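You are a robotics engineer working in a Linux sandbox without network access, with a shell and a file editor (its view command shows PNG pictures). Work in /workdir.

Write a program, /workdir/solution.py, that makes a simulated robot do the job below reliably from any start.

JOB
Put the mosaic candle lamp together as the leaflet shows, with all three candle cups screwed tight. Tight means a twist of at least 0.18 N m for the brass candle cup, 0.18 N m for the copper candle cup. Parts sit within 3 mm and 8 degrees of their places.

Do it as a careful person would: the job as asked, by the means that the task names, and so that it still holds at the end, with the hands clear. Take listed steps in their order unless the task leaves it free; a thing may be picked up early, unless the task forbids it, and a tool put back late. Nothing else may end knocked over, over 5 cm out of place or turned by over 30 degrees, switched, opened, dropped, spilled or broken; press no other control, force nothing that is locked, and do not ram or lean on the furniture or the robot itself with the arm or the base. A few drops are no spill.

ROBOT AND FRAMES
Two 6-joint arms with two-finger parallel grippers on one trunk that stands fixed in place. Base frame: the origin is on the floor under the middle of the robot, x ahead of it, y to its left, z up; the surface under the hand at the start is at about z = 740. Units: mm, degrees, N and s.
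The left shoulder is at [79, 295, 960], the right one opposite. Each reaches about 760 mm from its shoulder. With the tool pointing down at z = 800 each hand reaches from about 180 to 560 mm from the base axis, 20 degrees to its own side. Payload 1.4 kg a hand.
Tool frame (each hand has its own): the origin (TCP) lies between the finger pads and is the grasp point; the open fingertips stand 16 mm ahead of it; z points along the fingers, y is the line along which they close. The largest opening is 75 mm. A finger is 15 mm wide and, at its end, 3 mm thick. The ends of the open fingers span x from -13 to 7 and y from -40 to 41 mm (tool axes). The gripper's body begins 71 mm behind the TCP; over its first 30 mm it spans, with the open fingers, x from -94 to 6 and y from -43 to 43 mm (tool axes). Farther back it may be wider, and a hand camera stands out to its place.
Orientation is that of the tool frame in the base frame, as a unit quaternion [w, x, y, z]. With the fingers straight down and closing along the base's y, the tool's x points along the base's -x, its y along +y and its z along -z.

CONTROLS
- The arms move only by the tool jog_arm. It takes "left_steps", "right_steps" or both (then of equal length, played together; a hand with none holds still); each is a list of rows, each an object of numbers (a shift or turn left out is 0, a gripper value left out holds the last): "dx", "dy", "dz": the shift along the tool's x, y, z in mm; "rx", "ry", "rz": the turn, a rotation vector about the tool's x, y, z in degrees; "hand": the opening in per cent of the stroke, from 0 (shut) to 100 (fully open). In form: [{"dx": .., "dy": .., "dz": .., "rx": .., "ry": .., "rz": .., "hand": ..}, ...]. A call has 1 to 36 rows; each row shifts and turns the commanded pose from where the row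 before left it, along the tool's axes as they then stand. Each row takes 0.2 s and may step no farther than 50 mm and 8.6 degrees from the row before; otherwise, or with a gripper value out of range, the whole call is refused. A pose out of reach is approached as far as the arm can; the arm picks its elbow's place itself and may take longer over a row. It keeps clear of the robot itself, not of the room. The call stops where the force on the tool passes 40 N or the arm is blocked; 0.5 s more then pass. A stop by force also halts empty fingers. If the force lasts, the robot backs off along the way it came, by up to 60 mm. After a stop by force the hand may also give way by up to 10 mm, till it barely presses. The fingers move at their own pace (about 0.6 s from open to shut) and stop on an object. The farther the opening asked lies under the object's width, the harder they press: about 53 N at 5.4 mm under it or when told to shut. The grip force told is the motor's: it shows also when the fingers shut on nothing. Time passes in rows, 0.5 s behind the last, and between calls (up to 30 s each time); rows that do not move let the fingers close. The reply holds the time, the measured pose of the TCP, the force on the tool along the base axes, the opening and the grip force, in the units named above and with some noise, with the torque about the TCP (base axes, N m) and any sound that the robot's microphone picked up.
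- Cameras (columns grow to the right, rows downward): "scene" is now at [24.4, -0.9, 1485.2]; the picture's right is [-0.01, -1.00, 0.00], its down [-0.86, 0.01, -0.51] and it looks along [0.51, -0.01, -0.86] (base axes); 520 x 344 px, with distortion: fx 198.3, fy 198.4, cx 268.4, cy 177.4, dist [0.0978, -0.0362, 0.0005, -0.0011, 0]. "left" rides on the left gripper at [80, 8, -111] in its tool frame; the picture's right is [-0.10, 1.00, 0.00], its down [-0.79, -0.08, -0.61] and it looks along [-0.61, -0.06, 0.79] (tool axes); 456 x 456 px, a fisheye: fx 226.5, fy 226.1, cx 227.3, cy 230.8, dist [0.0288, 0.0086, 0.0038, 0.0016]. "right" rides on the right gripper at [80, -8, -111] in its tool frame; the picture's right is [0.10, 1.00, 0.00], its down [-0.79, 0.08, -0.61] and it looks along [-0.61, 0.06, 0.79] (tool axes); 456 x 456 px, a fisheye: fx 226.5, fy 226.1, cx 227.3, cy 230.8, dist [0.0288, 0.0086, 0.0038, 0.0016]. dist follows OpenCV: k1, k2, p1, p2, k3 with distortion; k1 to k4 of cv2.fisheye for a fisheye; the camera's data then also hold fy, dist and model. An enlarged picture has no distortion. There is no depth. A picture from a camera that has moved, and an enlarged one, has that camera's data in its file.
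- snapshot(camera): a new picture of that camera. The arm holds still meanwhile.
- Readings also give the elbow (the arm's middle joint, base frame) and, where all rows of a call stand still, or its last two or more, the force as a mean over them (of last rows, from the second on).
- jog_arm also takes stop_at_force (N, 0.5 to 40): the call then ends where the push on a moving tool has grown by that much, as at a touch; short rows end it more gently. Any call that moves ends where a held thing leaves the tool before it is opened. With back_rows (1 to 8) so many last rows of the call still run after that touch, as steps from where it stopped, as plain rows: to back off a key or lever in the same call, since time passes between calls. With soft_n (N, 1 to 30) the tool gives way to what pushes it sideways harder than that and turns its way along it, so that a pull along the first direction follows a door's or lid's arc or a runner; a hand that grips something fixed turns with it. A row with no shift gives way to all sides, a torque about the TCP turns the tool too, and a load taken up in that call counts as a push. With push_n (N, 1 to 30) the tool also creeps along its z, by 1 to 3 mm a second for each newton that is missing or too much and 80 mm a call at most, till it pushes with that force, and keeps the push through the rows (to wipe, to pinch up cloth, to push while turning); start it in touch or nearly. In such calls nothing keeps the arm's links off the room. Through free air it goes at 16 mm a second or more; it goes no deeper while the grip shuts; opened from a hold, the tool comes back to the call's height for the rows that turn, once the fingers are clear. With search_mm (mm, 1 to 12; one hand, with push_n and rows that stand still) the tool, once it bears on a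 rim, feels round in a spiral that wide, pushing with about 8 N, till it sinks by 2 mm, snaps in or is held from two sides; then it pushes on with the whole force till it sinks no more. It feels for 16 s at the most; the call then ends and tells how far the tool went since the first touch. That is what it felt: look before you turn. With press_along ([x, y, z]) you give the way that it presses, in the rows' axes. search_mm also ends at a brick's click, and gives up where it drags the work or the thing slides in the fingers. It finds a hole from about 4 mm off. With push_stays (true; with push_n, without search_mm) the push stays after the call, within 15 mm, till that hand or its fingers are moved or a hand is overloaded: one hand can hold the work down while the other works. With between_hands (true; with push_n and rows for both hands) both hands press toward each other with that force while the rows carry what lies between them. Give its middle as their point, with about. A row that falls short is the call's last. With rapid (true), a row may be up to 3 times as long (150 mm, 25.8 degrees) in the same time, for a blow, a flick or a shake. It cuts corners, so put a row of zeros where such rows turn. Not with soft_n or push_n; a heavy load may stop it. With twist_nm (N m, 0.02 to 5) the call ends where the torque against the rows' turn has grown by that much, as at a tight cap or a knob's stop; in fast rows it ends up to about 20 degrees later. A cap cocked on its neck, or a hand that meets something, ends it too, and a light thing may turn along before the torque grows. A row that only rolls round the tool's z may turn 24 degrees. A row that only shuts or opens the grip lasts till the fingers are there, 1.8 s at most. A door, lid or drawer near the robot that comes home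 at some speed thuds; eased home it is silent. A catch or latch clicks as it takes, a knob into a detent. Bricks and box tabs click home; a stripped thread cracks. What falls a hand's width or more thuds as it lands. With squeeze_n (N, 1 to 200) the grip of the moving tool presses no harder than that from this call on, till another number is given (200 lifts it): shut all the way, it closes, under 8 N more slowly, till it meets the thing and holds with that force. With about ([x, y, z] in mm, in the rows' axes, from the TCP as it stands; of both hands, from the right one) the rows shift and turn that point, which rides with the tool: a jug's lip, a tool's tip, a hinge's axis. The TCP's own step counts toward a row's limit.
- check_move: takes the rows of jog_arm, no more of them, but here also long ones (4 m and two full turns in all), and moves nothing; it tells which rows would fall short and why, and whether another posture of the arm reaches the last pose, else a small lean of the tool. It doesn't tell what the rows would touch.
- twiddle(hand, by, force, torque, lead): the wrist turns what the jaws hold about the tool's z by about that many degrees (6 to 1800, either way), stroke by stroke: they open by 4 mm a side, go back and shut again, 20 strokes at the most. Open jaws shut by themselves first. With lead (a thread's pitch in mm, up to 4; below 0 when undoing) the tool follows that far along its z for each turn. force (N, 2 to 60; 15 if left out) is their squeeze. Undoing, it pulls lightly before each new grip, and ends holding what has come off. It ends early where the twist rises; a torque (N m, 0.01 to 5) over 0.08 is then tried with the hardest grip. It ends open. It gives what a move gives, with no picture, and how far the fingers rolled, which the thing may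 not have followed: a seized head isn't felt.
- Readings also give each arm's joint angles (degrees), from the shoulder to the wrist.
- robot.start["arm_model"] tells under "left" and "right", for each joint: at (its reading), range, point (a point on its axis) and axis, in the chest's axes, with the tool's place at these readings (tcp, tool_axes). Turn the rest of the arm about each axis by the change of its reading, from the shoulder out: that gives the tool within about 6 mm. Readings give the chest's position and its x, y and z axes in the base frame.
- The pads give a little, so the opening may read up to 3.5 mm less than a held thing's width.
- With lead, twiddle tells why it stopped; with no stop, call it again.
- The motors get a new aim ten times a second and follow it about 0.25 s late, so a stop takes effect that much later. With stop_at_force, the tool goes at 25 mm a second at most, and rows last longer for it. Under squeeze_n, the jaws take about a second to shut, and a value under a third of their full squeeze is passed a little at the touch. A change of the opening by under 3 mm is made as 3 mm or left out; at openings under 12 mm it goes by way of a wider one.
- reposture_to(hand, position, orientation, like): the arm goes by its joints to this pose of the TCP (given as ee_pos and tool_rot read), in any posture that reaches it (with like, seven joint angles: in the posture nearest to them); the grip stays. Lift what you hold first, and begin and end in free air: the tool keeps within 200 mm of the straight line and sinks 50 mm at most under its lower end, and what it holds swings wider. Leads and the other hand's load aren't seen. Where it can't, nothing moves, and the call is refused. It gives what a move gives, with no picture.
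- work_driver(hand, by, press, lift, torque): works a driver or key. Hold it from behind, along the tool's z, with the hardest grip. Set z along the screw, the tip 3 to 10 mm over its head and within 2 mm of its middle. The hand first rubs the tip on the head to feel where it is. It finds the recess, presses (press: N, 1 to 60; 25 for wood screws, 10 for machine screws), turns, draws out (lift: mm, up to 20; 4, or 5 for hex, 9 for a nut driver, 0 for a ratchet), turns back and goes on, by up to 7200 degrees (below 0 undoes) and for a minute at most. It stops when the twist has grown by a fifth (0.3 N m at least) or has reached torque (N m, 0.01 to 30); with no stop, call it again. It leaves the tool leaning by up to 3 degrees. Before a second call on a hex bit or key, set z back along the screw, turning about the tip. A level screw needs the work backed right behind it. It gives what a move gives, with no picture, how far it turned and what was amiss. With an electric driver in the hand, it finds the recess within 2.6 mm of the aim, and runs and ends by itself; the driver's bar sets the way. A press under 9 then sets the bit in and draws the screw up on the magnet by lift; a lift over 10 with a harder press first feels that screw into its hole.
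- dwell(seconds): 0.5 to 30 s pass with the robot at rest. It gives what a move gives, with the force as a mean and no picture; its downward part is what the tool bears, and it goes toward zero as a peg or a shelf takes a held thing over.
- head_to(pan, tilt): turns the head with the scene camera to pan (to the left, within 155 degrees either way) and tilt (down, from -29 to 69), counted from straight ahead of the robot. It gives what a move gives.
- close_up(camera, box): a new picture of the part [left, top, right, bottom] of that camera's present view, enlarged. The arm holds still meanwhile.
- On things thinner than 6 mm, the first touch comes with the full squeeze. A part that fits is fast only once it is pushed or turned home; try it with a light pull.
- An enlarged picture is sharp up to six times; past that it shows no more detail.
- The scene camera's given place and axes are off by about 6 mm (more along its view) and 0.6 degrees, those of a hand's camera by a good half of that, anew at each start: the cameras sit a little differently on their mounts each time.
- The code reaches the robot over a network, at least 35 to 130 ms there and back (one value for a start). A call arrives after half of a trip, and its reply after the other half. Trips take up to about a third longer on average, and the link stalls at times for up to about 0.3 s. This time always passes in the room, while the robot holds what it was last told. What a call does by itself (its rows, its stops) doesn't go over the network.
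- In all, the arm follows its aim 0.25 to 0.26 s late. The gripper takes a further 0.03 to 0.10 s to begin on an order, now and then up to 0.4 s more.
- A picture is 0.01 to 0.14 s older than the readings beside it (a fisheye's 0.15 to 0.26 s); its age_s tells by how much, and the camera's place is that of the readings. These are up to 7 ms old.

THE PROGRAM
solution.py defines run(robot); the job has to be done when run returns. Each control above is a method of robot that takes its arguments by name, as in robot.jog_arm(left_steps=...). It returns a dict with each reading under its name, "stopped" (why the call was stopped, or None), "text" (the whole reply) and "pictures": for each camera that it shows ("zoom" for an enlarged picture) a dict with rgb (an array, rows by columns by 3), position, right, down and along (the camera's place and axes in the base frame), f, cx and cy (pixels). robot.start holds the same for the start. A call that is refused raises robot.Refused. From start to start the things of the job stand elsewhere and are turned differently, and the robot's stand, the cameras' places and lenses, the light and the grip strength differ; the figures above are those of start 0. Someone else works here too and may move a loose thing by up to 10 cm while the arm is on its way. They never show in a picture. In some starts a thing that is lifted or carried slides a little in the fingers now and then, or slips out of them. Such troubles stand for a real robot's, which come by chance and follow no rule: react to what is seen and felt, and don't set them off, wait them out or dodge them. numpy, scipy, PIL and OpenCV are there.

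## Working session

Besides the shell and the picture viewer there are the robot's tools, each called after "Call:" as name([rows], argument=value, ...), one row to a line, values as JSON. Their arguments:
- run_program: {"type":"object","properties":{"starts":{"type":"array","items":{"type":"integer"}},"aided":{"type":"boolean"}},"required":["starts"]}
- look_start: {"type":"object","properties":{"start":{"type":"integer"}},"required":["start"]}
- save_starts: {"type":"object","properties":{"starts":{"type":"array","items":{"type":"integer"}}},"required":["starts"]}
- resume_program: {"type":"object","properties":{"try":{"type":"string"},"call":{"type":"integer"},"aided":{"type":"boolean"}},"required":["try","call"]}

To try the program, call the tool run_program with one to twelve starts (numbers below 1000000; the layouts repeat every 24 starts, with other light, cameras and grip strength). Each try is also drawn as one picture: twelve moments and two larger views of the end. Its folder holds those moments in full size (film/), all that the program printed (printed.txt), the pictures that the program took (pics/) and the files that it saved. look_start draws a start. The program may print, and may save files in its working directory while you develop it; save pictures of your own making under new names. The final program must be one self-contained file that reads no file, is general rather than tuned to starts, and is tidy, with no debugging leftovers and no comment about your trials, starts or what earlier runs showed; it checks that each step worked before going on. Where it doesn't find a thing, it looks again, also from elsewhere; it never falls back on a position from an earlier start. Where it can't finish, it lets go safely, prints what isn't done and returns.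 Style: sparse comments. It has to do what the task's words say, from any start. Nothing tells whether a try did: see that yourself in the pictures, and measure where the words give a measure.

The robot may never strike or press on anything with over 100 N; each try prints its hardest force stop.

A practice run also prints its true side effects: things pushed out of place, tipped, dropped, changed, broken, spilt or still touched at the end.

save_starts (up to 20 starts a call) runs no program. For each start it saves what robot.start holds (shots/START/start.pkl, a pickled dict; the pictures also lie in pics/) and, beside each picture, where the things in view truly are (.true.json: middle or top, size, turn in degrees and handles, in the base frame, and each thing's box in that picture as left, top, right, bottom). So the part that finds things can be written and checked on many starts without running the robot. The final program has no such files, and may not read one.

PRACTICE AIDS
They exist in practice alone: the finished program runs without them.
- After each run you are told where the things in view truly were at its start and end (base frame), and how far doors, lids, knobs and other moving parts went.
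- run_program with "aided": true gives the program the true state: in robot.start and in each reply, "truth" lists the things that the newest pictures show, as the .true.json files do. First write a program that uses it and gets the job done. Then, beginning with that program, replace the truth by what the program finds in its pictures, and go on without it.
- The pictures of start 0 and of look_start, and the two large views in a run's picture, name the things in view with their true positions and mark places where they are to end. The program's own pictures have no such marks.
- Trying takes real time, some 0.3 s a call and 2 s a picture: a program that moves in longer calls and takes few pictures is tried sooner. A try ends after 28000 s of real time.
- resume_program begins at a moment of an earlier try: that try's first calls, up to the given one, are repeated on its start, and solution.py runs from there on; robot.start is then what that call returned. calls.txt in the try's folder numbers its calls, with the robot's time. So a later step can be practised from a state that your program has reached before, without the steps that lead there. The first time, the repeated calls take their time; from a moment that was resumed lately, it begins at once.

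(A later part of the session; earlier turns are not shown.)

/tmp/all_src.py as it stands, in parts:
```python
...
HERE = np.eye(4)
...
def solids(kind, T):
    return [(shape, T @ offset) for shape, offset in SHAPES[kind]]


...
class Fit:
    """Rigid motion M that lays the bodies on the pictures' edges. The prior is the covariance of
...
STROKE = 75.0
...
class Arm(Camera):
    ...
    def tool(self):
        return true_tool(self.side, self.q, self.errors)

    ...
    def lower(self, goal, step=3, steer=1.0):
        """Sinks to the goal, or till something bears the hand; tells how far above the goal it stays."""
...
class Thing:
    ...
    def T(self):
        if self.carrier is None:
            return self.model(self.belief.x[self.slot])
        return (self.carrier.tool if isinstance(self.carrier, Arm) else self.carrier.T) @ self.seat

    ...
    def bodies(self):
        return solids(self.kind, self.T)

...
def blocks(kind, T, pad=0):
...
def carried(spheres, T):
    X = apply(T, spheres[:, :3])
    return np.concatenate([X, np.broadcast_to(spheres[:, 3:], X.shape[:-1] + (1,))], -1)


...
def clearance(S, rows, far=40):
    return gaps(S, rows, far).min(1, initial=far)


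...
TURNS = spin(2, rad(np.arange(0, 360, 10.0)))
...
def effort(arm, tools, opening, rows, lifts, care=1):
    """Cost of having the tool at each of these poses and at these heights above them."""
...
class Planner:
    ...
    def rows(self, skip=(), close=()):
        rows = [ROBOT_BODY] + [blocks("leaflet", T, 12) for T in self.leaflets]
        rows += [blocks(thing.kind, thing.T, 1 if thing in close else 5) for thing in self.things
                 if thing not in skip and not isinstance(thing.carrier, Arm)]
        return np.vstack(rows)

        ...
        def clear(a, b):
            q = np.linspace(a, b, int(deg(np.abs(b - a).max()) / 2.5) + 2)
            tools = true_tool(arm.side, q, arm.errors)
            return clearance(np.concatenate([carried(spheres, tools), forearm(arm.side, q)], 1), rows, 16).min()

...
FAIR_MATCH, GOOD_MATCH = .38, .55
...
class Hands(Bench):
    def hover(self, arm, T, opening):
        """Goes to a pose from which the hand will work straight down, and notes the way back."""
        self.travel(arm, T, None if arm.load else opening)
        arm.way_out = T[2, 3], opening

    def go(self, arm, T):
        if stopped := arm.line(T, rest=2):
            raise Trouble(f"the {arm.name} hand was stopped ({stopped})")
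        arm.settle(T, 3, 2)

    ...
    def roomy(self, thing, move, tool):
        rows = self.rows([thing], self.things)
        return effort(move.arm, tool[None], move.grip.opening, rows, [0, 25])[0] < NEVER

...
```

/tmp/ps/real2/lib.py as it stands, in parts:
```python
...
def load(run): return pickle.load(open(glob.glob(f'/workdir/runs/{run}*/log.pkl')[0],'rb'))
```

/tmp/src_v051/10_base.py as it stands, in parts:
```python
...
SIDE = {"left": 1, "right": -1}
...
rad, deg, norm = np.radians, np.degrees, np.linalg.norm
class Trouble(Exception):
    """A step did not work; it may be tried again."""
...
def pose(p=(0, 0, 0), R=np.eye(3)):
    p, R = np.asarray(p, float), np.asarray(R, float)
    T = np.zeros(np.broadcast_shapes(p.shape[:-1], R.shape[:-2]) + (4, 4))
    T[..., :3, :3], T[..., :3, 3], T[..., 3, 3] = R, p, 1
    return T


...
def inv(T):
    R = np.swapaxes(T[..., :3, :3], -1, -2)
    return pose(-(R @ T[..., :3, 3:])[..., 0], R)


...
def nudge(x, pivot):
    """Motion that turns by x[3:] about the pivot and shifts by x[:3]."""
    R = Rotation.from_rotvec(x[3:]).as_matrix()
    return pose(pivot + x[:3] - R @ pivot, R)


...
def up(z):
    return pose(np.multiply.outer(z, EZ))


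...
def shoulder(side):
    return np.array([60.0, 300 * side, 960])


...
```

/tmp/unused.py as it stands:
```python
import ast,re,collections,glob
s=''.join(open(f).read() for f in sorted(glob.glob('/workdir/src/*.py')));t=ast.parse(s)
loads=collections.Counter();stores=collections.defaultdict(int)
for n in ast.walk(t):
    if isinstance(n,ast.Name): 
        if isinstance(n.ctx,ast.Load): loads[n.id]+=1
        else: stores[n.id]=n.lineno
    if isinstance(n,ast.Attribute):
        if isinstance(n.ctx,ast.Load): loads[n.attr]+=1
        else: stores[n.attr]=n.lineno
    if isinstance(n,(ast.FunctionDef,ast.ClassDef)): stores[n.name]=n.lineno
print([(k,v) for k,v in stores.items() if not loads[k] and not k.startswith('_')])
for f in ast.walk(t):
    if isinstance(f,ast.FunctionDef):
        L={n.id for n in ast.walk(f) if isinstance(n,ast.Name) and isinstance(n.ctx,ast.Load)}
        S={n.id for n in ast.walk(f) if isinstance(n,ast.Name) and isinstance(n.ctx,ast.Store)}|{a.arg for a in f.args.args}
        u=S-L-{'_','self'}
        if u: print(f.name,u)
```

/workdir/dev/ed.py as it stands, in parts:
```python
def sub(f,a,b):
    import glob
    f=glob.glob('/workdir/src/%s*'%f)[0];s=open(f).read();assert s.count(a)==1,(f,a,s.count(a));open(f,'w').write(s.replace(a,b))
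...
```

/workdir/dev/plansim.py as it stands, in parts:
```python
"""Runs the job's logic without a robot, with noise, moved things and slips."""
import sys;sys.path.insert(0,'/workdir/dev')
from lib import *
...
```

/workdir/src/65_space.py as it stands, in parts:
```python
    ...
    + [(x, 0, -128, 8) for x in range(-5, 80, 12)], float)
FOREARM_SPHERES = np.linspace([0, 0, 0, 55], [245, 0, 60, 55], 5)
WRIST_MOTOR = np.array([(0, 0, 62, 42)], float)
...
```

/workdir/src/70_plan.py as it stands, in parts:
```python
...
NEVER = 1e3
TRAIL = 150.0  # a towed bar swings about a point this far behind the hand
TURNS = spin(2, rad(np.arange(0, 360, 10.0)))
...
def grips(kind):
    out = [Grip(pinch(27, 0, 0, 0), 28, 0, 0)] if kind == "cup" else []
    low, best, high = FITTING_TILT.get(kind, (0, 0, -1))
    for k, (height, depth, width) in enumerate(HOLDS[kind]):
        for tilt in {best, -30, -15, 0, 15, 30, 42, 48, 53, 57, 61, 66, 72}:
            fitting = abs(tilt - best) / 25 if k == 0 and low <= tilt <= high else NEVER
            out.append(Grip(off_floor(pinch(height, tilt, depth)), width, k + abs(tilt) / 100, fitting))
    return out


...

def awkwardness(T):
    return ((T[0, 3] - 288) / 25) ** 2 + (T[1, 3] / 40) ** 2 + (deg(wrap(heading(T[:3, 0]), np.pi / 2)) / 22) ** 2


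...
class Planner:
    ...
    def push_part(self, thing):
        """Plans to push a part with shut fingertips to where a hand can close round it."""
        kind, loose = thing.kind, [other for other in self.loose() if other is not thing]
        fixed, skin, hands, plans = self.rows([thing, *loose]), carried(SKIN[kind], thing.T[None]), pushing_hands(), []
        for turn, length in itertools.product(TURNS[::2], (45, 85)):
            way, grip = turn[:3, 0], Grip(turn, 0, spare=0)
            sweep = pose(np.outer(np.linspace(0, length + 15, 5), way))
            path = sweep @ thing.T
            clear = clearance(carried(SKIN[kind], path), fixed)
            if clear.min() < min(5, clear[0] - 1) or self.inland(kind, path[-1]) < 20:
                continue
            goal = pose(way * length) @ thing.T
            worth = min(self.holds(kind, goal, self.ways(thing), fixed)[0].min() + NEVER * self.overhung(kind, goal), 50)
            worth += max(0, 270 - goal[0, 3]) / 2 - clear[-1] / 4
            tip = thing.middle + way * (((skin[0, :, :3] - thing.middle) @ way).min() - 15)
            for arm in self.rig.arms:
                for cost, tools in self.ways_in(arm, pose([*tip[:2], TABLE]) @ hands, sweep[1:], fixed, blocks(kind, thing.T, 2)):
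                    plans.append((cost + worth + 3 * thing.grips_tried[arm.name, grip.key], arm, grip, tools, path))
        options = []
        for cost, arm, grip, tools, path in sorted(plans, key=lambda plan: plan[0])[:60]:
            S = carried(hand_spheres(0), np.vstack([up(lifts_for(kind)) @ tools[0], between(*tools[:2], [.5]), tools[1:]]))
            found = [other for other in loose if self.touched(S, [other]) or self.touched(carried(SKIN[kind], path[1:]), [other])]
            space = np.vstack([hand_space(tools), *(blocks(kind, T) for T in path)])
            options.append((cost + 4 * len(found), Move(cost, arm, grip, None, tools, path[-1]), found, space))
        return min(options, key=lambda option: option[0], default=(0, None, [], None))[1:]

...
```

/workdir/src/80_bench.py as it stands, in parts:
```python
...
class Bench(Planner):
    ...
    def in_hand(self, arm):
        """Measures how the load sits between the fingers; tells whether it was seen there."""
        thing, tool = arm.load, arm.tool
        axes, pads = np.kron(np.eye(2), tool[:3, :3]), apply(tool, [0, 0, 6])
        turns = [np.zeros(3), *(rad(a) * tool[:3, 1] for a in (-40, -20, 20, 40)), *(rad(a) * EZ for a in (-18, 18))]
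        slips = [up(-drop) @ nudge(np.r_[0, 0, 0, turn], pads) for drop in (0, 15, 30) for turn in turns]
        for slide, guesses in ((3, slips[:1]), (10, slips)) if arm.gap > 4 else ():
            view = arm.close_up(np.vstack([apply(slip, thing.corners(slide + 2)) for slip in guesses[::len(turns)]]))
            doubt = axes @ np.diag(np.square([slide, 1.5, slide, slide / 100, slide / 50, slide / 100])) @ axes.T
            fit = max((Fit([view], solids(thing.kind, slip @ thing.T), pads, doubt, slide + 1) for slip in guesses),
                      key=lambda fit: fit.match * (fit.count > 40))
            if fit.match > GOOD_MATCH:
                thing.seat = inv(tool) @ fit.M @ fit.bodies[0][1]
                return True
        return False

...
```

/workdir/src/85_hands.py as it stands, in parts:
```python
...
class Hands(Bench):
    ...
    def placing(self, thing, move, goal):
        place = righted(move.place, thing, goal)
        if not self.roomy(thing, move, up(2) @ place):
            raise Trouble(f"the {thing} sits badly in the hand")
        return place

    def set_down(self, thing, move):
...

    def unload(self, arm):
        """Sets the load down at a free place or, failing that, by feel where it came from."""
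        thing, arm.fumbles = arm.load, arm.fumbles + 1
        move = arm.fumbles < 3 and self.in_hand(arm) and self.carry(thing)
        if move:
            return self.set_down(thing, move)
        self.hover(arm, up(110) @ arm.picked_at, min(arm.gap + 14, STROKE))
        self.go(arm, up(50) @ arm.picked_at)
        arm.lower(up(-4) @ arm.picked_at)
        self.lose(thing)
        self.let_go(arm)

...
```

View /tmp/a.png

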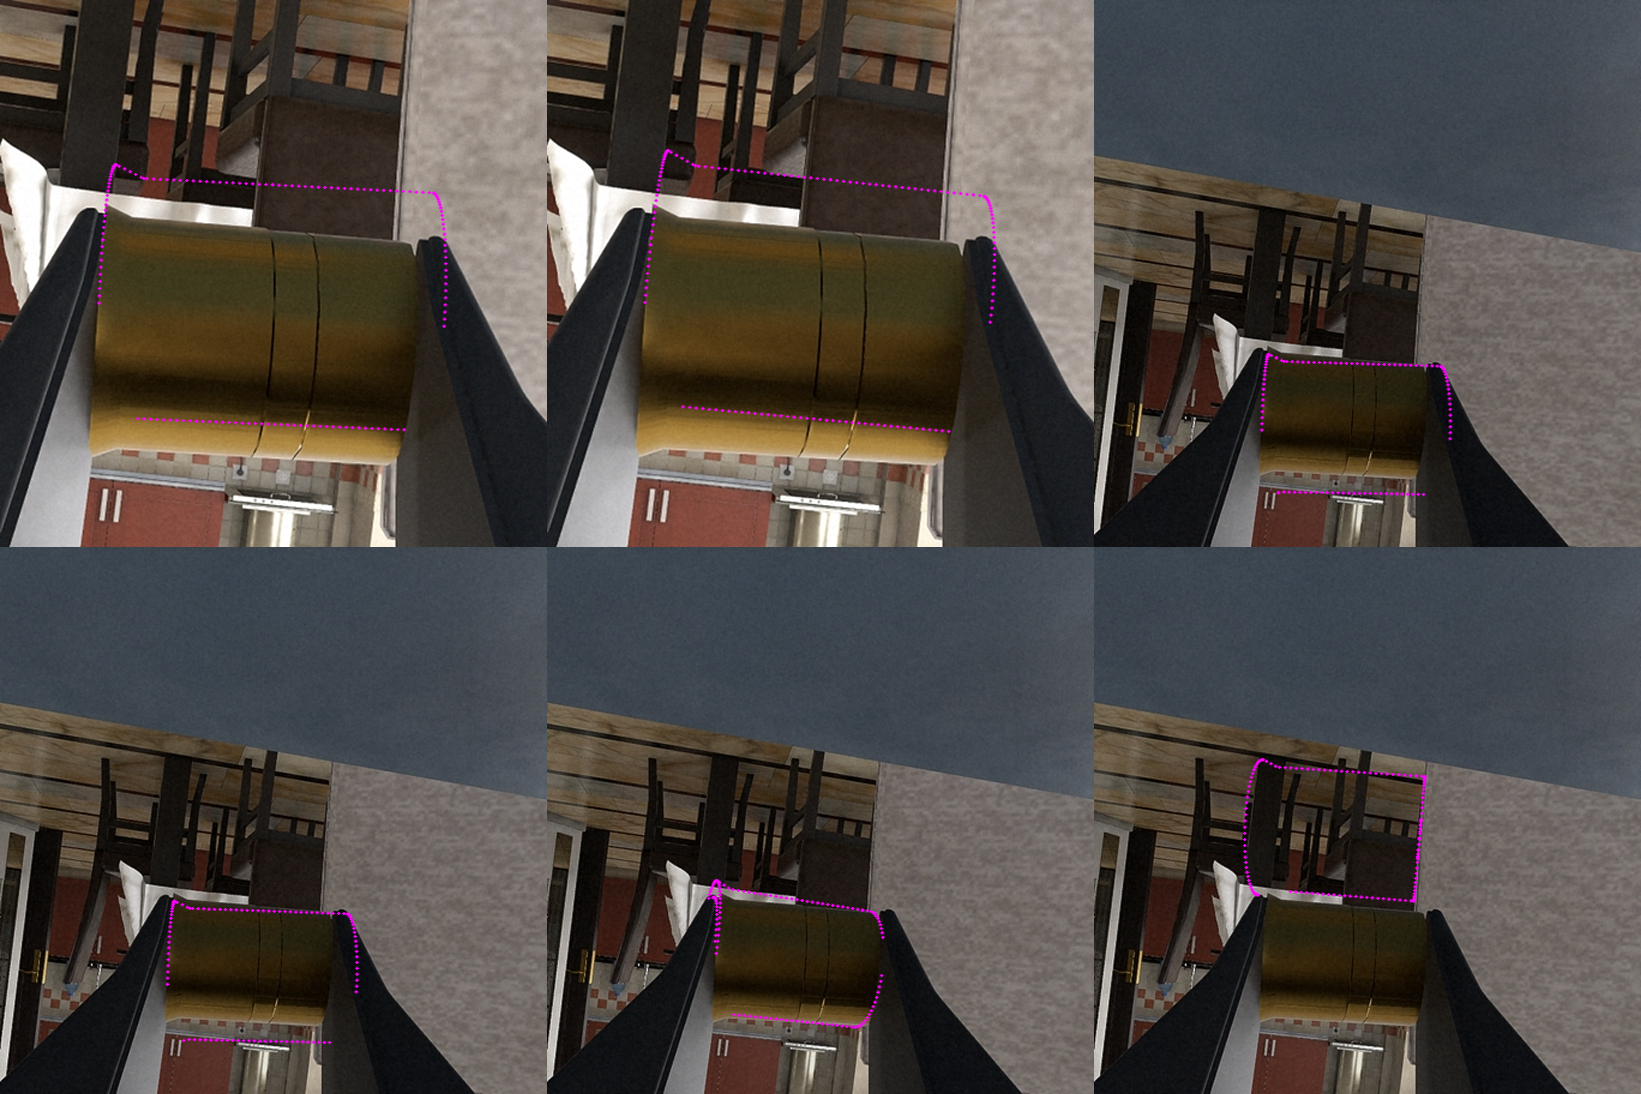

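```bash
cd /workdir; cat dev/ed.py; cat > /tmp/e52.py <<'EOF'
import sys
sys.path.insert(0,'/workdir/dev')
from ed import *
sub('80','''        slips = [up(-drop) @ nudge(np.r_[0, 0, 0, turn], pads) for drop in (0, 15, 30) for turn in turns]
        for slide, guesses in ((3, slips[:1]), (10, slips)) if arm.gap > 4 else ():
''','''        slips = [up(-drop) @ nudge(np.r_[0, 0, 0, turn], pads) for drop in (0, 15, 30) for turn in turns]
        creeps = pose(np.array([(0, 0, 0), (4, 0, 0), (-4, 0, 0), (0, 0, 4), (0, 0, -4)]) @ tool[:3, :3].T)
        for slide, guesses in ((3, creeps), (10, slips)) if arm.gap > 4 else ():
''')
sub('80','''            fit = max((Fit([view], solids(thing.kind, slip @ thing.T), pads, doubt, slide + 1) for slip in guesses),
                      key=lambda fit: fit.match * (fit.count > 40))
            if fit.match > GOOD_MATCH:
                thing.seat = inv(tool) @ fit.M @ fit.bodies[0][1]
                return True
''','''            fits = [Fit([view], solids(thing.kind, slip @ thing.T), pads, doubt, slide + 1) for slip in guesses]
            seats = np.array([inv(tool) @ fit.M @ fit.bodies[0][1] for fit in fits])
            held = clearance(carried(PADS, inv(seats)), blocks(thing.kind, HERE)) < 1
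            scores = held * [(fit.match - .06 * bool(k)) * (fit.count > 40) for k, fit in enumerate(fits)]
            if scores.max() > GOOD_MATCH:
                thing.seat = seats[scores.argmax()]
                return True
''')
sub('65','''FOREARM_SPHERES =''','''PADS = np.array([(4, 0, 13, 0), (-4, 0, 12, 0), (0, 0, 6, 0), (0, 0, 0, 0), (-8, 0, -2, 0)], float)
FOREARM_SPHERES =''')
sub('70','''width, k + abs(tilt) / 100, fitting))''','''width, k + abs(tilt) / 100, fitting, 30 if kind == "foot" else 14))''')
sub('70','''            worth += max(0, 270 - goal[0, 3]) / 2 - clear[-1] / 4
''','''            worth += (max(0, 270 - goal[0, 3]) + max(0, outreach(goal) - FAR_OUT)) / 2 - clear[-1] / 4
''')
sub('70','''def awkwardness(T):''','''def outreach(T):
    return min(norm((T[:3, 3] - shoulder(side))[:2]) for side in SIDE.values())


def awkwardness(T):''')
sub('70','''TRAIL = 150.0''','''FAR_OUT = 600  # mm from the nearer shoulder, beyond which few grips are left
TRAIL = 150.0''')
sub('85','''        if not self.roomy(thing, move, up(2) @ place):
            raise Trouble(f"the {thing} sits badly in the hand")
        return place
''','''        for lift in (0,) if move.final else (0, 4, 8):
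            if self.roomy(thing, move, up(lift + 2) @ place):
                return up(lift) @ place
        raise Trouble(f"the {thing} sits badly in the hand")
''')
sub('85','''    def unload(self, arm):
        """Sets the load down at a free place or, failing that, by feel where it came from."""''','''    def refuge(self, arm, opening):
        """The tool's pose at the pick, moved in to a free place if that was far out."""
        at = arm.picked_at
        spots = self.spots(arm.load, ())[:12] if outreach(at) > FAR_OUT and arm.load.kind != "bar" else ()
        for spot in spots:
            tools = pose([*spot[:2, 3], 0]) @ TURNS @ pose([*-at[:2, 3], 0]) @ at
            costs = effort(arm, up(6) @ tools, opening, self.rows(), [0, 50, 110])
            if costs.min() < 6:
                return tools[costs.argmin()]
        return at

    def unload(self, arm):
        """Sets the load down at a free place or, failing that, by feel just as it was picked up."""''')
sub('85','''        self.hover(arm, up(110) @ arm.picked_at, min(arm.gap + 14, STROKE))
        self.go(arm, up(50) @ arm.picked_at)
        arm.lower(up(-4) @ arm.picked_at)
''','''        opening = min(arm.gap + 14, STROKE)
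        place = self.refuge(arm, opening)
        self.hover(arm, up(110) @ place, opening)
        self.go(arm, up(50) @ place)
        arm.lower(up(-4) @ place)
''')
EOF
python /tmp/e52.py; cat src/10_base.py | sed -n 1,140p; cat build.sh
```

```text
def sub(f,a,b):
    import glob
    f=glob.glob('/workdir/src/%s*'%f)[0];s=open(f).read();assert s.count(a)==1,(f,a,s.count(a));open(f,'w').write(s.replace(a,b))
def between_(f,a,b,new):
    import glob
    f=glob.glob('/workdir/src/%s*'%f)[0];s=open(f).read();i=s.index(a);j=s.index(b,i);open(f,'w').write(s[:i]+new+s[j:])
"""Assembles the mosaic candle lamp with two soft arms, guided by the cameras."""
import collections
import contextlib
import functools
import itertools

import cv2
import numpy as np
from scipy.spatial import ConvexHull
from scipy.spatial.transform import Rotation

TABLE = 740.0
SIDE = {"left": 1, "right": -1}
EX, EY, EZ = np.eye(3)
rad, deg, norm = np.radians, np.degrees, np.linalg.norm


class Trouble(Exception):
    """A step did not work; it may be tried again."""


MISHAPS = Trouble, ValueError, IndexError, RuntimeError, cv2.error


# ---------------------------------------------------------------- poses (4 x 4)

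def unit(v):
    return v / (norm(v, axis=-1, keepdims=True) + 1e-12)


def pose(p=(0, 0, 0), R=np.eye(3)):
    p, R = np.asarray(p, float), np.asarray(R, float)
    T = np.zeros(np.broadcast_shapes(p.shape[:-1], R.shape[:-2]) + (4, 4))
    T[..., :3, :3], T[..., :3, 3], T[..., 3, 3] = R, p, 1
    return T


def spin(axis, angle):
    """Turn about the x, y or z axis (0, 1, 2), in radians."""
    c, s = np.cos(angle), np.sin(angle)
    T = np.tile(np.eye(4), np.shape(angle) + (1, 1))
    i, j = (axis + 1) % 3, (axis + 2) % 3
    T[..., i, i], T[..., i, j], T[..., j, i], T[..., j, j] = c, -s, s, c
    return T


def inv(T):
    R = np.swapaxes(T[..., :3, :3], -1, -2)
    return pose(-(R @ T[..., :3, 3:])[..., 0], R)


def apply(T, X):
    return np.asarray(X, float) @ np.swapaxes(T[..., :3, :3], -1, -2) + (T[..., None, :3, 3] if T.ndim > 2 else T[:3, 3])


def rotvec(T):
    return Rotation.from_matrix(T[..., :3, :3]).as_rotvec()


def nudge(x, pivot):
    """Motion that turns by x[3:] about the pivot and shifts by x[:3]."""
    R = Rotation.from_rotvec(x[3:]).as_matrix()
    return pose(pivot + x[:3] - R @ pivot, R)


def twist(T, pivot):
    return np.r_[apply(T, pivot) - pivot, rotvec(T)]


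def between(A, B, t):
    t = np.asarray(t, float)[..., None]
    return pose(A[:3, 3] + t * (B - A)[:3, 3], A[:3, :3] @ Rotation.from_rotvec(t * rotvec(inv(A) @ B)).as_matrix())


def swing(a, b):
    """Shortest rotation vector from direction a to direction b."""
    return unit(np.cross(a, b)) * np.arccos(np.clip(a @ b, -1, 1))


def lean(T):
    return deg(np.arccos(np.clip(T[2, 2], -1, 1)))


def heading(v):
    return np.arctan2(v[..., 1], v[..., 0])


def wrap(a, period=2 * np.pi):
    return (a + period / 2) % period - period / 2


def up(z):
    return pose(np.multiply.outer(z, EZ))


# ---------------------------------------------------------------- arm kinematics

Q_LOW, Q_HIGH = rad([-148, -88, 2, -88, 2, -118]), rad([173, 118, 175, 88, 178, 118])
UPPER_ARM, FOREARM, ELBOW_BEND = 264.0, np.hypot(245, 60), np.arctan2(60, 245)
TOOL = pose([166.3, 0, -44]) @ spin(1, np.pi / 2)
DOWN = spin(1, np.pi)


def shoulder(side):
    return np.array([60.0, 300 * side, 960])


def frames(side, q):
    """Frames of the six joints, then of the tool."""
    F = [pose(shoulder(side)) @ spin(2, -side * q[..., 0])]
    for offset, axis, angle in (([20, 0, 0], 1, q[..., 1]), ([0, 0, UPPER_ARM], 1, q[..., 2] - np.pi / 2),
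                                ([245, 0, 60], 1, q[..., 3]), ([74, 0, 0], 2, side * (q[..., 4] - np.pi / 2)),
                                ([0, 0, 0], 0, -side * q[..., 5])):
        F.append(F[-1] @ pose(offset) @ spin(axis, angle))
    return F + [F[-1] @ TOOL]


def joints(side, T, error=None):
    """Joint angles for tool poses, and the room left to the nearest limit in degrees."""
    x, y, z = (T[..., :3, k] for k in range(3))
    w = T[..., :3, 3] - 44 * x - 166.3 * z - shoulder(side)
    pan = heading(w)
    c, s = np.cos(pan), np.sin(pan)
    pitch = np.arctan2(-z[..., 2], z[..., 0] * c + z[..., 1] * s)
    yaw = np.arcsin(np.clip(z[..., 1] * c - z[..., 0] * s, -1, 1))
    out, high = np.hypot(w[..., 0], w[..., 1]) - 20 - 74 * np.cos(pitch), w[..., 2] + 74 * np.sin(pitch)
    cos = (out ** 2 + high ** 2 - UPPER_ARM ** 2 - FOREARM ** 2) / (2 * UPPER_ARM * FOREARM)
    bend = np.arccos(np.clip(cos, -1, 1))
    lift = np.arctan2(out, high) - np.arctan2(FOREARM * np.sin(bend), UPPER_ARM + FOREARM * np.cos(bend))
    top = np.stack([np.sin(pitch) * c, np.sin(pitch) * s, np.cos(pitch)], -1)
    roll = np.arctan2(-(y * top).sum(-1), -(x * top).sum(-1))
    elbow = bend + ELBOW_BEND
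    q = np.stack([-side * pan, lift, elbow, pitch + np.pi / 2 - lift - elbow, np.pi / 2 + side * yaw, side * roll], -1)
    if error:
        q = q - error(q - error(q))
        bend = q[..., 2] - ELBOW_BEND
    room = deg(np.minimum(q - Q_LOW, Q_HIGH - q).min(-1))
    return q, np.minimum(room, np.minimum(deg(bend) - 10, 25 + 100 * (1 - cos)) - 1000 * np.maximum(cos - 1, 0))


#!/bin/bash
# build.sh final | dev | resume STATE.pkl
cd /workdir
if [ "$1" = final ]; then cat src/*.py > solution.py; python3 -m py_compile solution.py; wc solution.py; exit; fi
d=/workdir/snap/$(date +%m%d_%H%M%S); mkdir -p $d; cat src/*.py > $d/all_src.py; cp dev/lib.py dev/exp.py dev/trace_.py $d/
if [ "$1" = dev ]; then B="tap,_=begin(robot);job=Job(Rig(tap))"; else B="tap,job=begin(robot,'$(realpath $2)')"; fi
cat > solution.py <<EOF
import sys
sys.path.insert(0,'$d')
from trace_ import *
def run(robot):
    $B
    ${3:-pass}
    finish(tap,job)
EOF
python3 -c "import solution" && echo built $d
```

```bash
cd /workdir; ./build.sh resume runs/045_start1048/state_07.pkl "N=[];f=Bench.in_hand;Bench.in_hand=lambda s,a:(N.append(1),f(s,a))[1] and len(N)>2;del STEPS[8:]"
```

```text
built /workdir/snap/1228_010750
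```

Call:
resume_program(try="045_start1048", call=577, aided=true)

```text
start 1048: the program ran to its end; ended at 1015 s after 192 calls; force stops 0; side effects: none; picture: runs/053_start1048/film.png
truly, at the start (base frame, mm): lamp foot middle [366.0, -59.0, 826.0], turned -73.0 degrees; brass bell middle [508.0, 230.0, 753.0], turned 59.0 degrees; painted ball middle [410.0, 191.0, 762.0], turned -134.0 degrees; arm bar middle [633.0, 307.0, 752.0], turned -98.0 degrees; brass column middle [615.0, 99.0, 762.0], turned 62.0 degrees; drip pan middle [388.0, 297.0, 746.0], turned -156.0 degrees; short candle middle [638.0, -132.0, 761.0], turned -172.0 degrees; blue mosaic shade middle [491.0, -444.0, 780.0], turned -112.0 degrees; drip pan middle [435.0, 103.0, 746.0], turned 170.0 degrees; short candle middle [472.0, -179.0, 761.0], turned 41.0 degrees; blue mosaic shade middle [667.0, -291.0, 780.0], turned -164.0 degrees; drip pan middle [531.0, 354.0, 746.0], turned -99.0 degrees; short candle middle [288.0, -207.0, 761.0], turned -8.0 degrees; red mosaic shade middle [440.0, -264.0, 780.0], turned 93.0 degrees; brass candle cup middle [724.0, -98.0, 754.0], turned 76.0 degrees; brass candle cup middle [556.0, -316.0, 754.0], turned 107.0 degrees
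truly, at the end (base frame, mm): lamp foot middle [291.0, -2.0, 826.0], turned -89.0 degrees; brass bell middle [291.0, -2.0, 785.0], turned 29.0 degrees; painted ball middle [291.0, -2.0, 820.0], turned 27.0 degrees; arm bar middle [291.0, -2.0, 854.0], turned 86.0 degrees; drip pan middle [291.0, -2.0, 905.0], turned 102.0 degrees; short candle middle [638.0, -132.0, 761.0], turned -172.0 degrees; blue mosaic shade middle [491.0, -444.0, 780.0], turned -112.0 degrees; drip pan middle [285.0, -96.0, 861.0], turned 138.0 degrees; short candle middle [472.0, -179.0, 761.0], turned 41.0 degrees; blue mosaic shade middle [667.0, -291.0, 780.0], turned -164.0 degrees; drip pan middle [297.0, 93.0, 860.0], turned -148.0 degrees; short candle middle [288.0, -207.0, 761.0], turned -8.0 degrees; red mosaic shade middle [440.0, -264.0, 780.0], turned 93.0 degrees; brass candle cup middle [297.0, 93.0, 875.0], turned 60.0 degrees; brass candle cup middle [556.0, -316.0, 754.0], turned 107.0 degrees; copper candle cup middle [355.0, -250.0, 754.0], turned 107.0 degrees
Trying again: the brass cup lies otherwise than it seemed.
Trying again: the brass cup has slipped.
Trying again: the brass cup lies otherwise than it seemed.
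The brass cup is tight at 0.45 N m.
```

```bash
cd /workdir; grep -v "^  fit.*\(look\|best\|inspect\)" runs/053_start1048/notes.txt | cut -c1-170 | head -120
```

```text
TAKE 577 brass cup [723. -95. 754.] right -3/53 > 33/53 [390. 266. 753.] w 34.0 cost 33
  lies False brass cup lean 88 (array([4.9, 0.2, 1.8]), 76.0, 88)
TROUBLE 580 the brass cup lies otherwise than it seemed
TAKE 581 brass cup [719. -98. 752.] right -1/53 > 2/53 [ 380. -403.  753.] w 34.0 cost 34
  lies True brass cup lean 88 (array([4.9, 0.2, 1.8]), 76.0, 88)
  fit 0584_5_<genexpr> brass cup m0.80 n 167 s12 [-0.7   3.95 -0.52  0.07  0.01  0.49]
  fit 0584_6_<genexpr> brass cup m0.80 n 167 s12 [-0.7   3.95 -0.52  0.07  0.01  0.49]
  fit 0584_7_<genexpr> brass cup m0.80 n 167 s12 [-0.7   3.95 -0.52  0.07  0.01  0.49]
  fit 0584_8_<genexpr> brass cup m0.80 n 167 s12 [-0.7   3.95 -0.52  0.07  0.01  0.49]
  fit 0584_9_<genexpr> brass cup m0.80 n 167 s12 [-0.7   3.95 -0.52  0.07  0.01  0.49]
  fit 0589_10_<genexpr> brass cup m0.83 n 377 s7 [-0.26 -0.96  1.11  0.06 -0.08 -0.37]
  fit 0589_11_<genexpr> brass cup m0.83 n 377 s7 [-0.26 -0.96  1.11  0.06 -0.08 -0.37]
  fit 0589_12_<genexpr> brass cup m0.83 n 377 s7 [-0.26 -0.96  1.11  0.06 -0.08 -0.37]
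  fit 0589_13_<genexpr> brass cup m0.34 n 377 s7 [-0.08  1.37  1.15  0.14 -0.1   0.22]
  fit 0589_14_<genexpr> brass cup m0.83 n 377 s7 [-0.26 -0.96  1.11  0.07 -0.08 -0.37]
  fit 0592_15_<genexpr> brass cup m0.81 n 377 s7 [-0.08  0.42  0.03 -0.01  0.01 -0.05]
  fit 0592_16_<genexpr> brass cup m0.81 n 377 s7 [-0.08  0.42  0.03 -0.01  0.01 -0.05]
  fit 0592_17_<genexpr> brass cup m0.81 n 377 s7 [-0.08  0.42  0.03 -0.02  0.01 -0.05]
  fit 0592_18_<genexpr> brass cup m0.81 n 377 s7 [-0.08  0.42  0.03 -0.02  0.01 -0.05]
  fit 0592_19_<genexpr> brass cup m0.81 n 377 s7 [-0.08  0.42  0.03 -0.01  0.01 -0.05]
  lower 595 4.0/4.8 4.0/6.8 left -2.1 miss [-1.42 -0.16 -2.13 -0.14  0.   -0.02] F [1.4, -0.1, 0.6]
  took gap 33.8 truth (array([ 7.6, -2.2,  1.8]), 125.0, 88)
  fit 0598_20_in_hand brass cup m0.65 n 165 s4 [ 0.55 -1.64  0.52 -0.24  0.26  3.49]
  fit 0598_21_in_hand brass cup m0.45 n 193 s4 [ 1.59 -1.31  1.7  -0.16  0.01  3.99]
  fit 0598_22_in_hand brass cup m0.67 n 164 s4 [-1.72 -1.74 -2.71 -0.17  0.48  3.41]
  fit 0598_23_in_hand brass cup m0.64 n 167 s4 [-2.57 -1.52  2.84 -0.28  0.02  3.43]
  fit 0598_24_in_hand brass cup m0.56 n 172 s4 [-0.33 -0.83  0.19 -0.73  0.69  4.11]
  seat True gap 33.8 mid [-2.17 -1.93  7.84] lean 88.1
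TROUBLE 598 the brass cup has slipped
  fit 0600_25_in_hand brass cup m0.67 n 165 s4 [-0.28  0.55  0.13  0.01  0.01  1.19]
  fit 0600_26_in_hand brass cup m0.67 n 164 s4 [ 2.04  0.53  3.37 -0.02 -0.14  1.17]
  fit 0600_27_in_hand brass cup m0.70 n 165 s4 [-2.51  0.53 -3.11  0.1   0.16  1.39]
  fit 0600_28_in_hand brass cup m0.77 n 168 s4 [-3.32  0.59  2.42  0.29 -0.33  2.36]
  fit 0600_29_in_hand brass cup m0.66 n 164 s4 [ 2.89  0.31 -2.2   0.03  0.2   1.09]
  seat True gap 33.8 mid [-2.29 -1.79  8.02] lean 88.5
  lower 623 3.0/2.9 3.0/2.2 3.0/4.4 3.0/3.2 3.0/5.2 3.0/0.1 3.0/1.5 3.0/7.1 3.0/0.8 3.0/0.5 3.0/3.5 3.0/3.0 3.0/3.5 3.0/4.5 3.0/2.9 3.0/1.9 3.0/2.0 3.0/0.4 3.0/0.4 -5.8/-
  LAMP [291.0, -2.0, 826.0] -89.0 0 [('bell', 0.0, 0.0, 45.0, 0), ('ball', 0.0, 0.0, 80.0, 0), ('bar', 0.0, 1.0, 114.0, 0), ('column', 0.0, 0.0, 136.0, 0), ('pan', 0.0, 1
TIME 766.5
CHECKPOINT 07 call 625
SURVEY 636 17 missing []
  LAMP [291.0, -2.0, 826.0] -89.0 0 [('bell', 0.0, 0.0, 45.0, 0), ('ball', 0.0, 0.0, 80.0, 0), ('bar', 0.0, 1.0, 114.0, 0), ('pan', 0.0, 1.0, 165.0, 0), ('pan', 2.0, -94.
TIME 777.4
CHECKPOINT 07 call 636
TAKE 636 brass cup [336. 251. 754.] left 28/44 > 90/-43 [380. 180. 740.] w 27 cost 20
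  lies False brass cup lean 84 (array([ 3.8, -2.5,  1.3]), -77.0, 85)
TROUBLE 639 the brass cup lies otherwise than it seemed
TAKE 640 brass cup [335. 251. 753.] left 24/-28 > -70/55 [380. 180. 740.] w 27 cost 20
  lies True brass cup lean 84 (array([ 3.8, -2.5,  1.3]), -77.0, 85)
  fit 0643_209_<genexpr> brass cup m0.86 n 310 s10 [-0.49 -0.08  1.02 -0.03  0.07  0.88]
  fit 0643_210_<genexpr> brass cup m0.87 n 310 s10 [-0.49 -0.08  1.02 -0.03  0.07  0.88]
  fit 0643_211_<genexpr> brass cup m0.86 n 310 s10 [-0.49 -0.08  1.02 -0.03  0.07  0.89]
  fit 0643_212_<genexpr> brass cup m0.86 n 310 s10 [-0.49 -0.08  1.02 -0.03  0.07  0.89]
  fit 0643_213_<genexpr> brass cup m0.86 n 310 s10 [-0.49 -0.08  1.02 -0.03  0.07  0.88]
  fit 0647_214_<genexpr> brass cup m0.80 n 214 s6 [ 0.02  1.1   0.73 -0.03  0.06  0.17]
  fit 0647_215_<genexpr> brass cup m0.81 n 214 s6 [ 0.02  1.1   0.73 -0.03  0.06  0.18]
  fit 0647_216_<genexpr> brass cup m0.80 n 214 s6 [ 0.01  1.1   0.74 -0.03  0.06  0.17]
  fit 0647_217_<genexpr> brass cup m0.80 n 214 s6 [ 0.02  1.09  0.76 -0.03  0.06  0.19]
  fit 0647_218_<genexpr> brass cup m0.80 n 214 s6 [ 0.02  1.09  0.76 -0.03  0.06  0.19]
  fit 0649_219_<genexpr> brass cup m0.69 n 213 s6 [-0.08  0.85  1.02 -0.03  0.06  0.07]
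  fit 0649_220_<genexpr> brass cup m0.72 n 213 s6 [-0.07  0.82  1.1  -0.03  0.06  0.04]
  fit 0649_221_<genexpr> brass cup m0.69 n 213 s6 [-0.06  0.8   1.1  -0.03  0.06  0.07]
  fit 0649_222_<genexpr> brass cup m0.34 n 214 s6 [ 1.32 -1.71  0.89  0.01  0.    0.  ]
  fit 0649_223_<genexpr> brass cup m0.69 n 213 s6 [-0.06  0.78  1.12 -0.03  0.06  0.06]
  lower 652 4.0/4.0 4.0/4.0 left 0.0 miss [ 0.43 -0.09  0.04 -0.15  0.08  0.08] F [-1.3, 0.3, 1.3]
  took gap 26.3 truth (array([ 3.9, -3.1,  0.3]), -76.0, 85)
  fit 0655_224_in_hand brass cup m0.85 n 135 s4 [-0.14  0.18 -0.28 -0.54  1.14 -0.03]
  fit 0655_225_in_hand brass cup m0.86 n 135 s4 [ 3.    1.68 -2.24 -0.55  1.12 -0.03]
  fit 0655_226_in_hand brass cup m0.84 n 135 s4 [-3.29 -1.32  1.67 -0.53  1.16 -0.03]
  fit 0655_227_in_hand brass cup m0.86 n 135 s4 [ 1.62  1.05  3.17 -0.55  1.21 -0.03]
  fit 0655_228_in_hand brass cup m0.86 n 135 s4 [-1.89 -0.69 -3.73 -0.53  1.07 -0.04]
  seat True gap 26.3 mid [ 5.1   0.47 11.26] lean 84.2
  fit 0658_229_in_hand brass cup m0.98 n 135 s4 [-0.34  0.3  -0.09 -0.04  0.01 -0.  ]
  fit 0658_230_in_hand brass cup m0.98 n 135 s4 [ 0.51 -1.8   3.2  -0.05  0.01  0.  ]
  fit 0658_231_in_hand brass cup m0.98 n 135 s4 [-1.18  2.4  -3.38 -0.02  0.02 -0.01]
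  fit 0658_232_in_hand brass cup m0.98 n 135 s4 [-1.44  3.35  2.18  0.04  0.04 -0.01]
  fit 0658_233_in_hand brass cup m0.98 n 135 s4 [ 0.78 -2.75 -2.35 -0.12 -0.01  0.  ]
  seat True gap 26.3 mid [ 5.4   0.26 10.99] lean 1.2
  fit 0660_234_in_hand brass cup m0.99 n 136 s4 [ 0.04 -0.21 -0.04  0.08  0.02 -0.  ]
  fit 0660_235_in_hand brass cup m0.99 n 136 s4 [ 0.81 -2.3   3.28  0.06  0.01  0.  ]
  fit 0660_236_in_hand brass cup m0.99 n 136 s4 [-0.73  1.88 -3.36  0.09  0.02 -0.  ]
  fit 0660_237_in_hand brass cup m0.99 n 136 s4 [-1.09  2.86  2.19  0.15  0.05 -0.  ]
  fit 0660_238_in_hand brass cup m0.99 n 136 s4 [ 1.17 -3.29 -2.27  0.01 -0.01  0.  ]
  seat True gap 26.3 mid [ 5.31 -0.12 11.01] lean 0.2
  lower 669 3.0/2.4 3.0/3.1 3.0/2.8 3.0/3.0 3.0/2.6 3.0/1.2 3.0/0.2 -4.1/-1.4 left 5.9 miss [ 1.88 -0.75  5.91 -0.42 -0.88 -0.04] F [0.9, 0.2, -1.6]
  fit 0672_239_<genexpr> brass cup m0.88 n 198 s10 [ 0.7   1.51 -0.29  0.07  0.05  0.  ]
  set brass cup truth (array([ 3.4, -4.3,  0. ]), 132.0, 0)
TAKE 672 brass cup [383. 180. 757.] left -90/0 > -138/0 [288.  95. 858.] w 28 cost 11
  lies True brass cup lean 0 (array([ 3.4, -4.3,  0. ]), 132.0, 0)
  fit 0675_242_<genexpr> brass cup m0.89 n 265 s7 [ 0.94 -0.8  -0.35  0.06  0.01  0.  ]
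  fit 0679_243_<genexpr> brass cup m0.89 n 355 s6 [ 0.45 -1.39 -0.24  0.08 -0.01  0.  ]
  fit 0681_244_<genexpr> brass cup m0.89 n 359 s6 [-0.25 -1.07 -0.47  0.06 -0.02  0.  ]
  lower 685 4.0/4.9 2.9/2.0 2.0/2.1 left -1.2 miss [ 0.46  0.4  -1.21 -0.16 -0.27 -0.17] F [-0.6, 0.6, 1.4]
  took gap 25.7 truth (array([ 3. , -3.2,  0. ]), 133.0, 0)
  fit 0688_245_in_hand brass cup m0.99 n 234 s4 [ 0.16  0.12  0.07 -0.04 -0.36  0.  ]
  fit 0688_246_in_hand brass cup m0.99 n 234 s4 [ 0.13 -3.86  0.09 -0.03 -0.37 -0.01]
  fit 0688_247_in_hand brass cup m0.99 n 234 s4 [ 0.19  4.11  0.06 -0.04 -0.37  0.01]
  fit 0688_248_in_hand brass cup m0.99 n 234 s4 [ 0.13  0.11  4.06 -0.04 -0.36  0.  ]
  fit 0688_249_in_hand brass cup m0.99 n 234 s4 [ 0.2   0.14 -3.91 -0.03 -0.36  0.  ]
  seat True gap 25.7 mid [-0.05 -0.07  8.11] lean 0.1
PRESENT 688 brass cup
  fit 0690_250_in_hand brass cup m0.98 n 233 s4 [ 0.07 -0.28  0.27 -0.09 -0.09 -0.  ]
  fit 0690_251_in_hand brass cup m0.98 n 233 s4 [-2.92 -2.91  0.27 -0.09 -0.09 -0.01]
  fit 0690_252_in_hand brass cup m0.98 n 233 s4 [ 3.06  2.36  0.27 -0.09 -0.09  0.01]
  fit 0690_253_in_hand brass cup m0.98 n 234 s4 [ 0.04 -0.28  4.25 -0.09 -0.09 -0.  ]
  fit 0690_254_in_hand brass cup m0.98 n 233 s4 [ 0.09 -0.27 -3.71 -0.09 -0.09 -0.  ]
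  seat True gap 25.7 mid [ 0.05 -0.39  7.86] lean 0.3
  fit 0691_255_<genexpr> brass bar m0.73 n 369 s13 [-1.34 -0.37 -0.38 -0.02  0.01 -0.29]
  fit 0695_256_<genexpr> brass bar m0.85 n 319 s6 [-0.63  0.46 -0.36 -0.01 -0.01  0.09]
  fit 0696_257_in_hand brass cup m0.98 n 235 s4 [ 0.25 -0.57  0.1  -0.04 -0.13 -0.  ]
  fit 0696_258_in_hand brass cup m0.98 n 235 s4 [-2.76 -3.18  0.1  -0.04 -0.13 -0.05]
  fit 0696_259_in_hand brass cup m0.98 n 235 s4 [ 3.26  2.05  0.1  -0.04 -0.13  0.04]
  fit 0696_260_in_hand brass cup m0.98 n 235 s4 [ 0.23 -0.58  4.08 -0.04 -0.13 -0.  ]
  fit 0696_261_in_hand brass cup m0.98 n 235 s4 [ 0.27 -0.55 -3.88 -0.04 -0.13 -0.  ]
  seat True gap 25.7 mid [-0.13  0.21  7.86] lean 0.1
  lower 707 2.0/3.7 2.0/0.1 2.0/2.0 2.0/1.7 2.0/2.3 2.0/2.4 2.0/2.5 2.0/1.4 2.0/2.1 2.0/0.3 2.0/1.8 left -0.6 miss [ 0.81  0.79 -0.61  0.37 -0.21  0.1 ] F [-1.1, 1.7, 4.6
  fit 0708_271_<genexpr> brass cup m0.96 n 121 s4 [-0.63 -0.94  0.02 -2.2   1.25  0.02]
  fit 0708_272_<genexpr> brass cup m0.97 n 104 s4 [-0.27  0.46  3.23  0.27  0.23 -0.02]
  fit 0708_273_<genexpr> brass cup m0.96 n 113 s4 [ 0.25  0.75 -1.32  0.38 -0.13 -0.01]
  fit 0708_274_<genexpr> brass cup m0.96 n 130 s4 [ 0.36  0.85 -6.18  0.38 -0.14 -0.01]
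  fit 0708_275_<genexpr> brass cup m0.21 n 147 s4 [ 0.12 -0.9   1.02  0.96  0.38 -0.04]
```

```bash
cd /workdir; ./build.sh final; python /tmp/unused.py; cp solution.py sol_v054.py; rm -rf /tmp/src_v054; cp -r src /tmp/src_v054; diff sol_v051.py solution.py
```

```text
  2358  15266 118395 solution.py
[]
edges {'eye'}
edges {'step', 'eye'}
1083a1084
> PADS = np.array([(4, 0, 13, 0), (-4, 0, 12, 0), (0, 0, 6, 0), (0, 0, 0, 0), (-8, 0, -2, 0)], float)
1130a1132
> FAR_OUT = 600  # mm from the nearer shoulder, beyond which few grips are left
1189c1191
<             out.append(Grip(off_floor(pinch(height, tilt, depth)), width, k + abs(tilt) / 100, fitting))
---
>             out.append(Grip(off_floor(pinch(height, tilt, depth)), width, k + abs(tilt) / 100, fitting, 30 if kind == "foot" else 14))
1286a1289,1292
> def outreach(T):
>     return min(norm((T[:3, 3] - shoulder(side))[:2]) for side in SIDE.values())
> 
> 
1517c1523
<             worth += max(0, 270 - goal[0, 3]) / 2 - clear[-1] / 4
---
>             worth += (max(0, 270 - goal[0, 3]) + max(0, outreach(goal) - FAR_OUT)) / 2 - clear[-1] / 4
1731c1737,1738
<         for slide, guesses in ((3, slips[:1]), (10, slips)) if arm.gap > 4 else ():
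---
>         creeps = pose(np.array([(0, 0, 0), (4, 0, 0), (-4, 0, 0), (0, 0, 4), (0, 0, -4)]) @ tool[:3, :3].T)
>         for slide, guesses in ((3, creeps), (10, slips)) if arm.gap > 4 else ():
1734,1737c1741,1746
<             fit = max((Fit([view], solids(thing.kind, slip @ thing.T), pads, doubt, slide + 1) for slip in guesses),
<                       key=lambda fit: fit.match * (fit.count > 40))
<             if fit.match > GOOD_MATCH:
<                 thing.seat = inv(tool) @ fit.M @ fit.bodies[0][1]
---
>             fits = [Fit([view], solids(thing.kind, slip @ thing.T), pads, doubt, slide + 1) for slip in guesses]
>             seats = np.array([inv(tool) @ fit.M @ fit.bodies[0][1] for fit in fits])
>             held = clearance(carried(PADS, inv(seats)), blocks(thing.kind, HERE)) < 1
>             scores = held * [(fit.match - .06 * bool(k)) * (fit.count > 40) for k, fit in enumerate(fits)]
>             if scores.max() > GOOD_MATCH:
>                 thing.seat = seats[scores.argmax()]
1883,1885c1892,1895
<         if not self.roomy(thing, move, up(2) @ place):
<             raise Trouble(f"the {thing} sits badly in the hand")
<         return place
---
>         for lift in (0,) if move.final else (0, 4, 8):
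>             if self.roomy(thing, move, up(lift + 2) @ place):
>                 return up(lift) @ place
>         raise Trouble(f"the {thing} sits badly in the hand")
1914a1925,1935
>     def refuge(self, arm, opening):
>         """The tool's pose at the pick, moved in to a free place if that was far out."""
>         at = arm.picked_at
>         spots = self.spots(arm.load, ())[:12] if outreach(at) > FAR_OUT and arm.load.kind != "bar" else ()
>         for spot in spots:
>             tools = pose([*spot[:2, 3], 0]) @ TURNS @ pose([*-at[:2, 3], 0]) @ at
>             costs = effort(arm, up(6) @ tools, opening, self.rows(), [0, 50, 110])
>             if costs.min() < 6:
>                 return tools[costs.argmin()]
>         return at
> 
1916c1937
<         """Sets the load down at a free place or, failing that, by feel where it came from."""
---
>         """Sets the load down at a free place or, failing that, by feel just as it was picked up."""
1921,1923c1942,1946
<         self.hover(arm, up(110) @ arm.picked_at, min(arm.gap + 14, STROKE))
<         self.go(arm, up(50) @ arm.picked_at)
<         arm.lower(up(-4) @ arm.picked_at)
---
>         opening = min(arm.gap + 14, STROKE)
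>         place = self.refuge(arm, opening)
>         self.hover(arm, up(110) @ place, opening)
>         self.go(arm, up(50) @ place)
>         arm.lower(up(-4) @ place)
```

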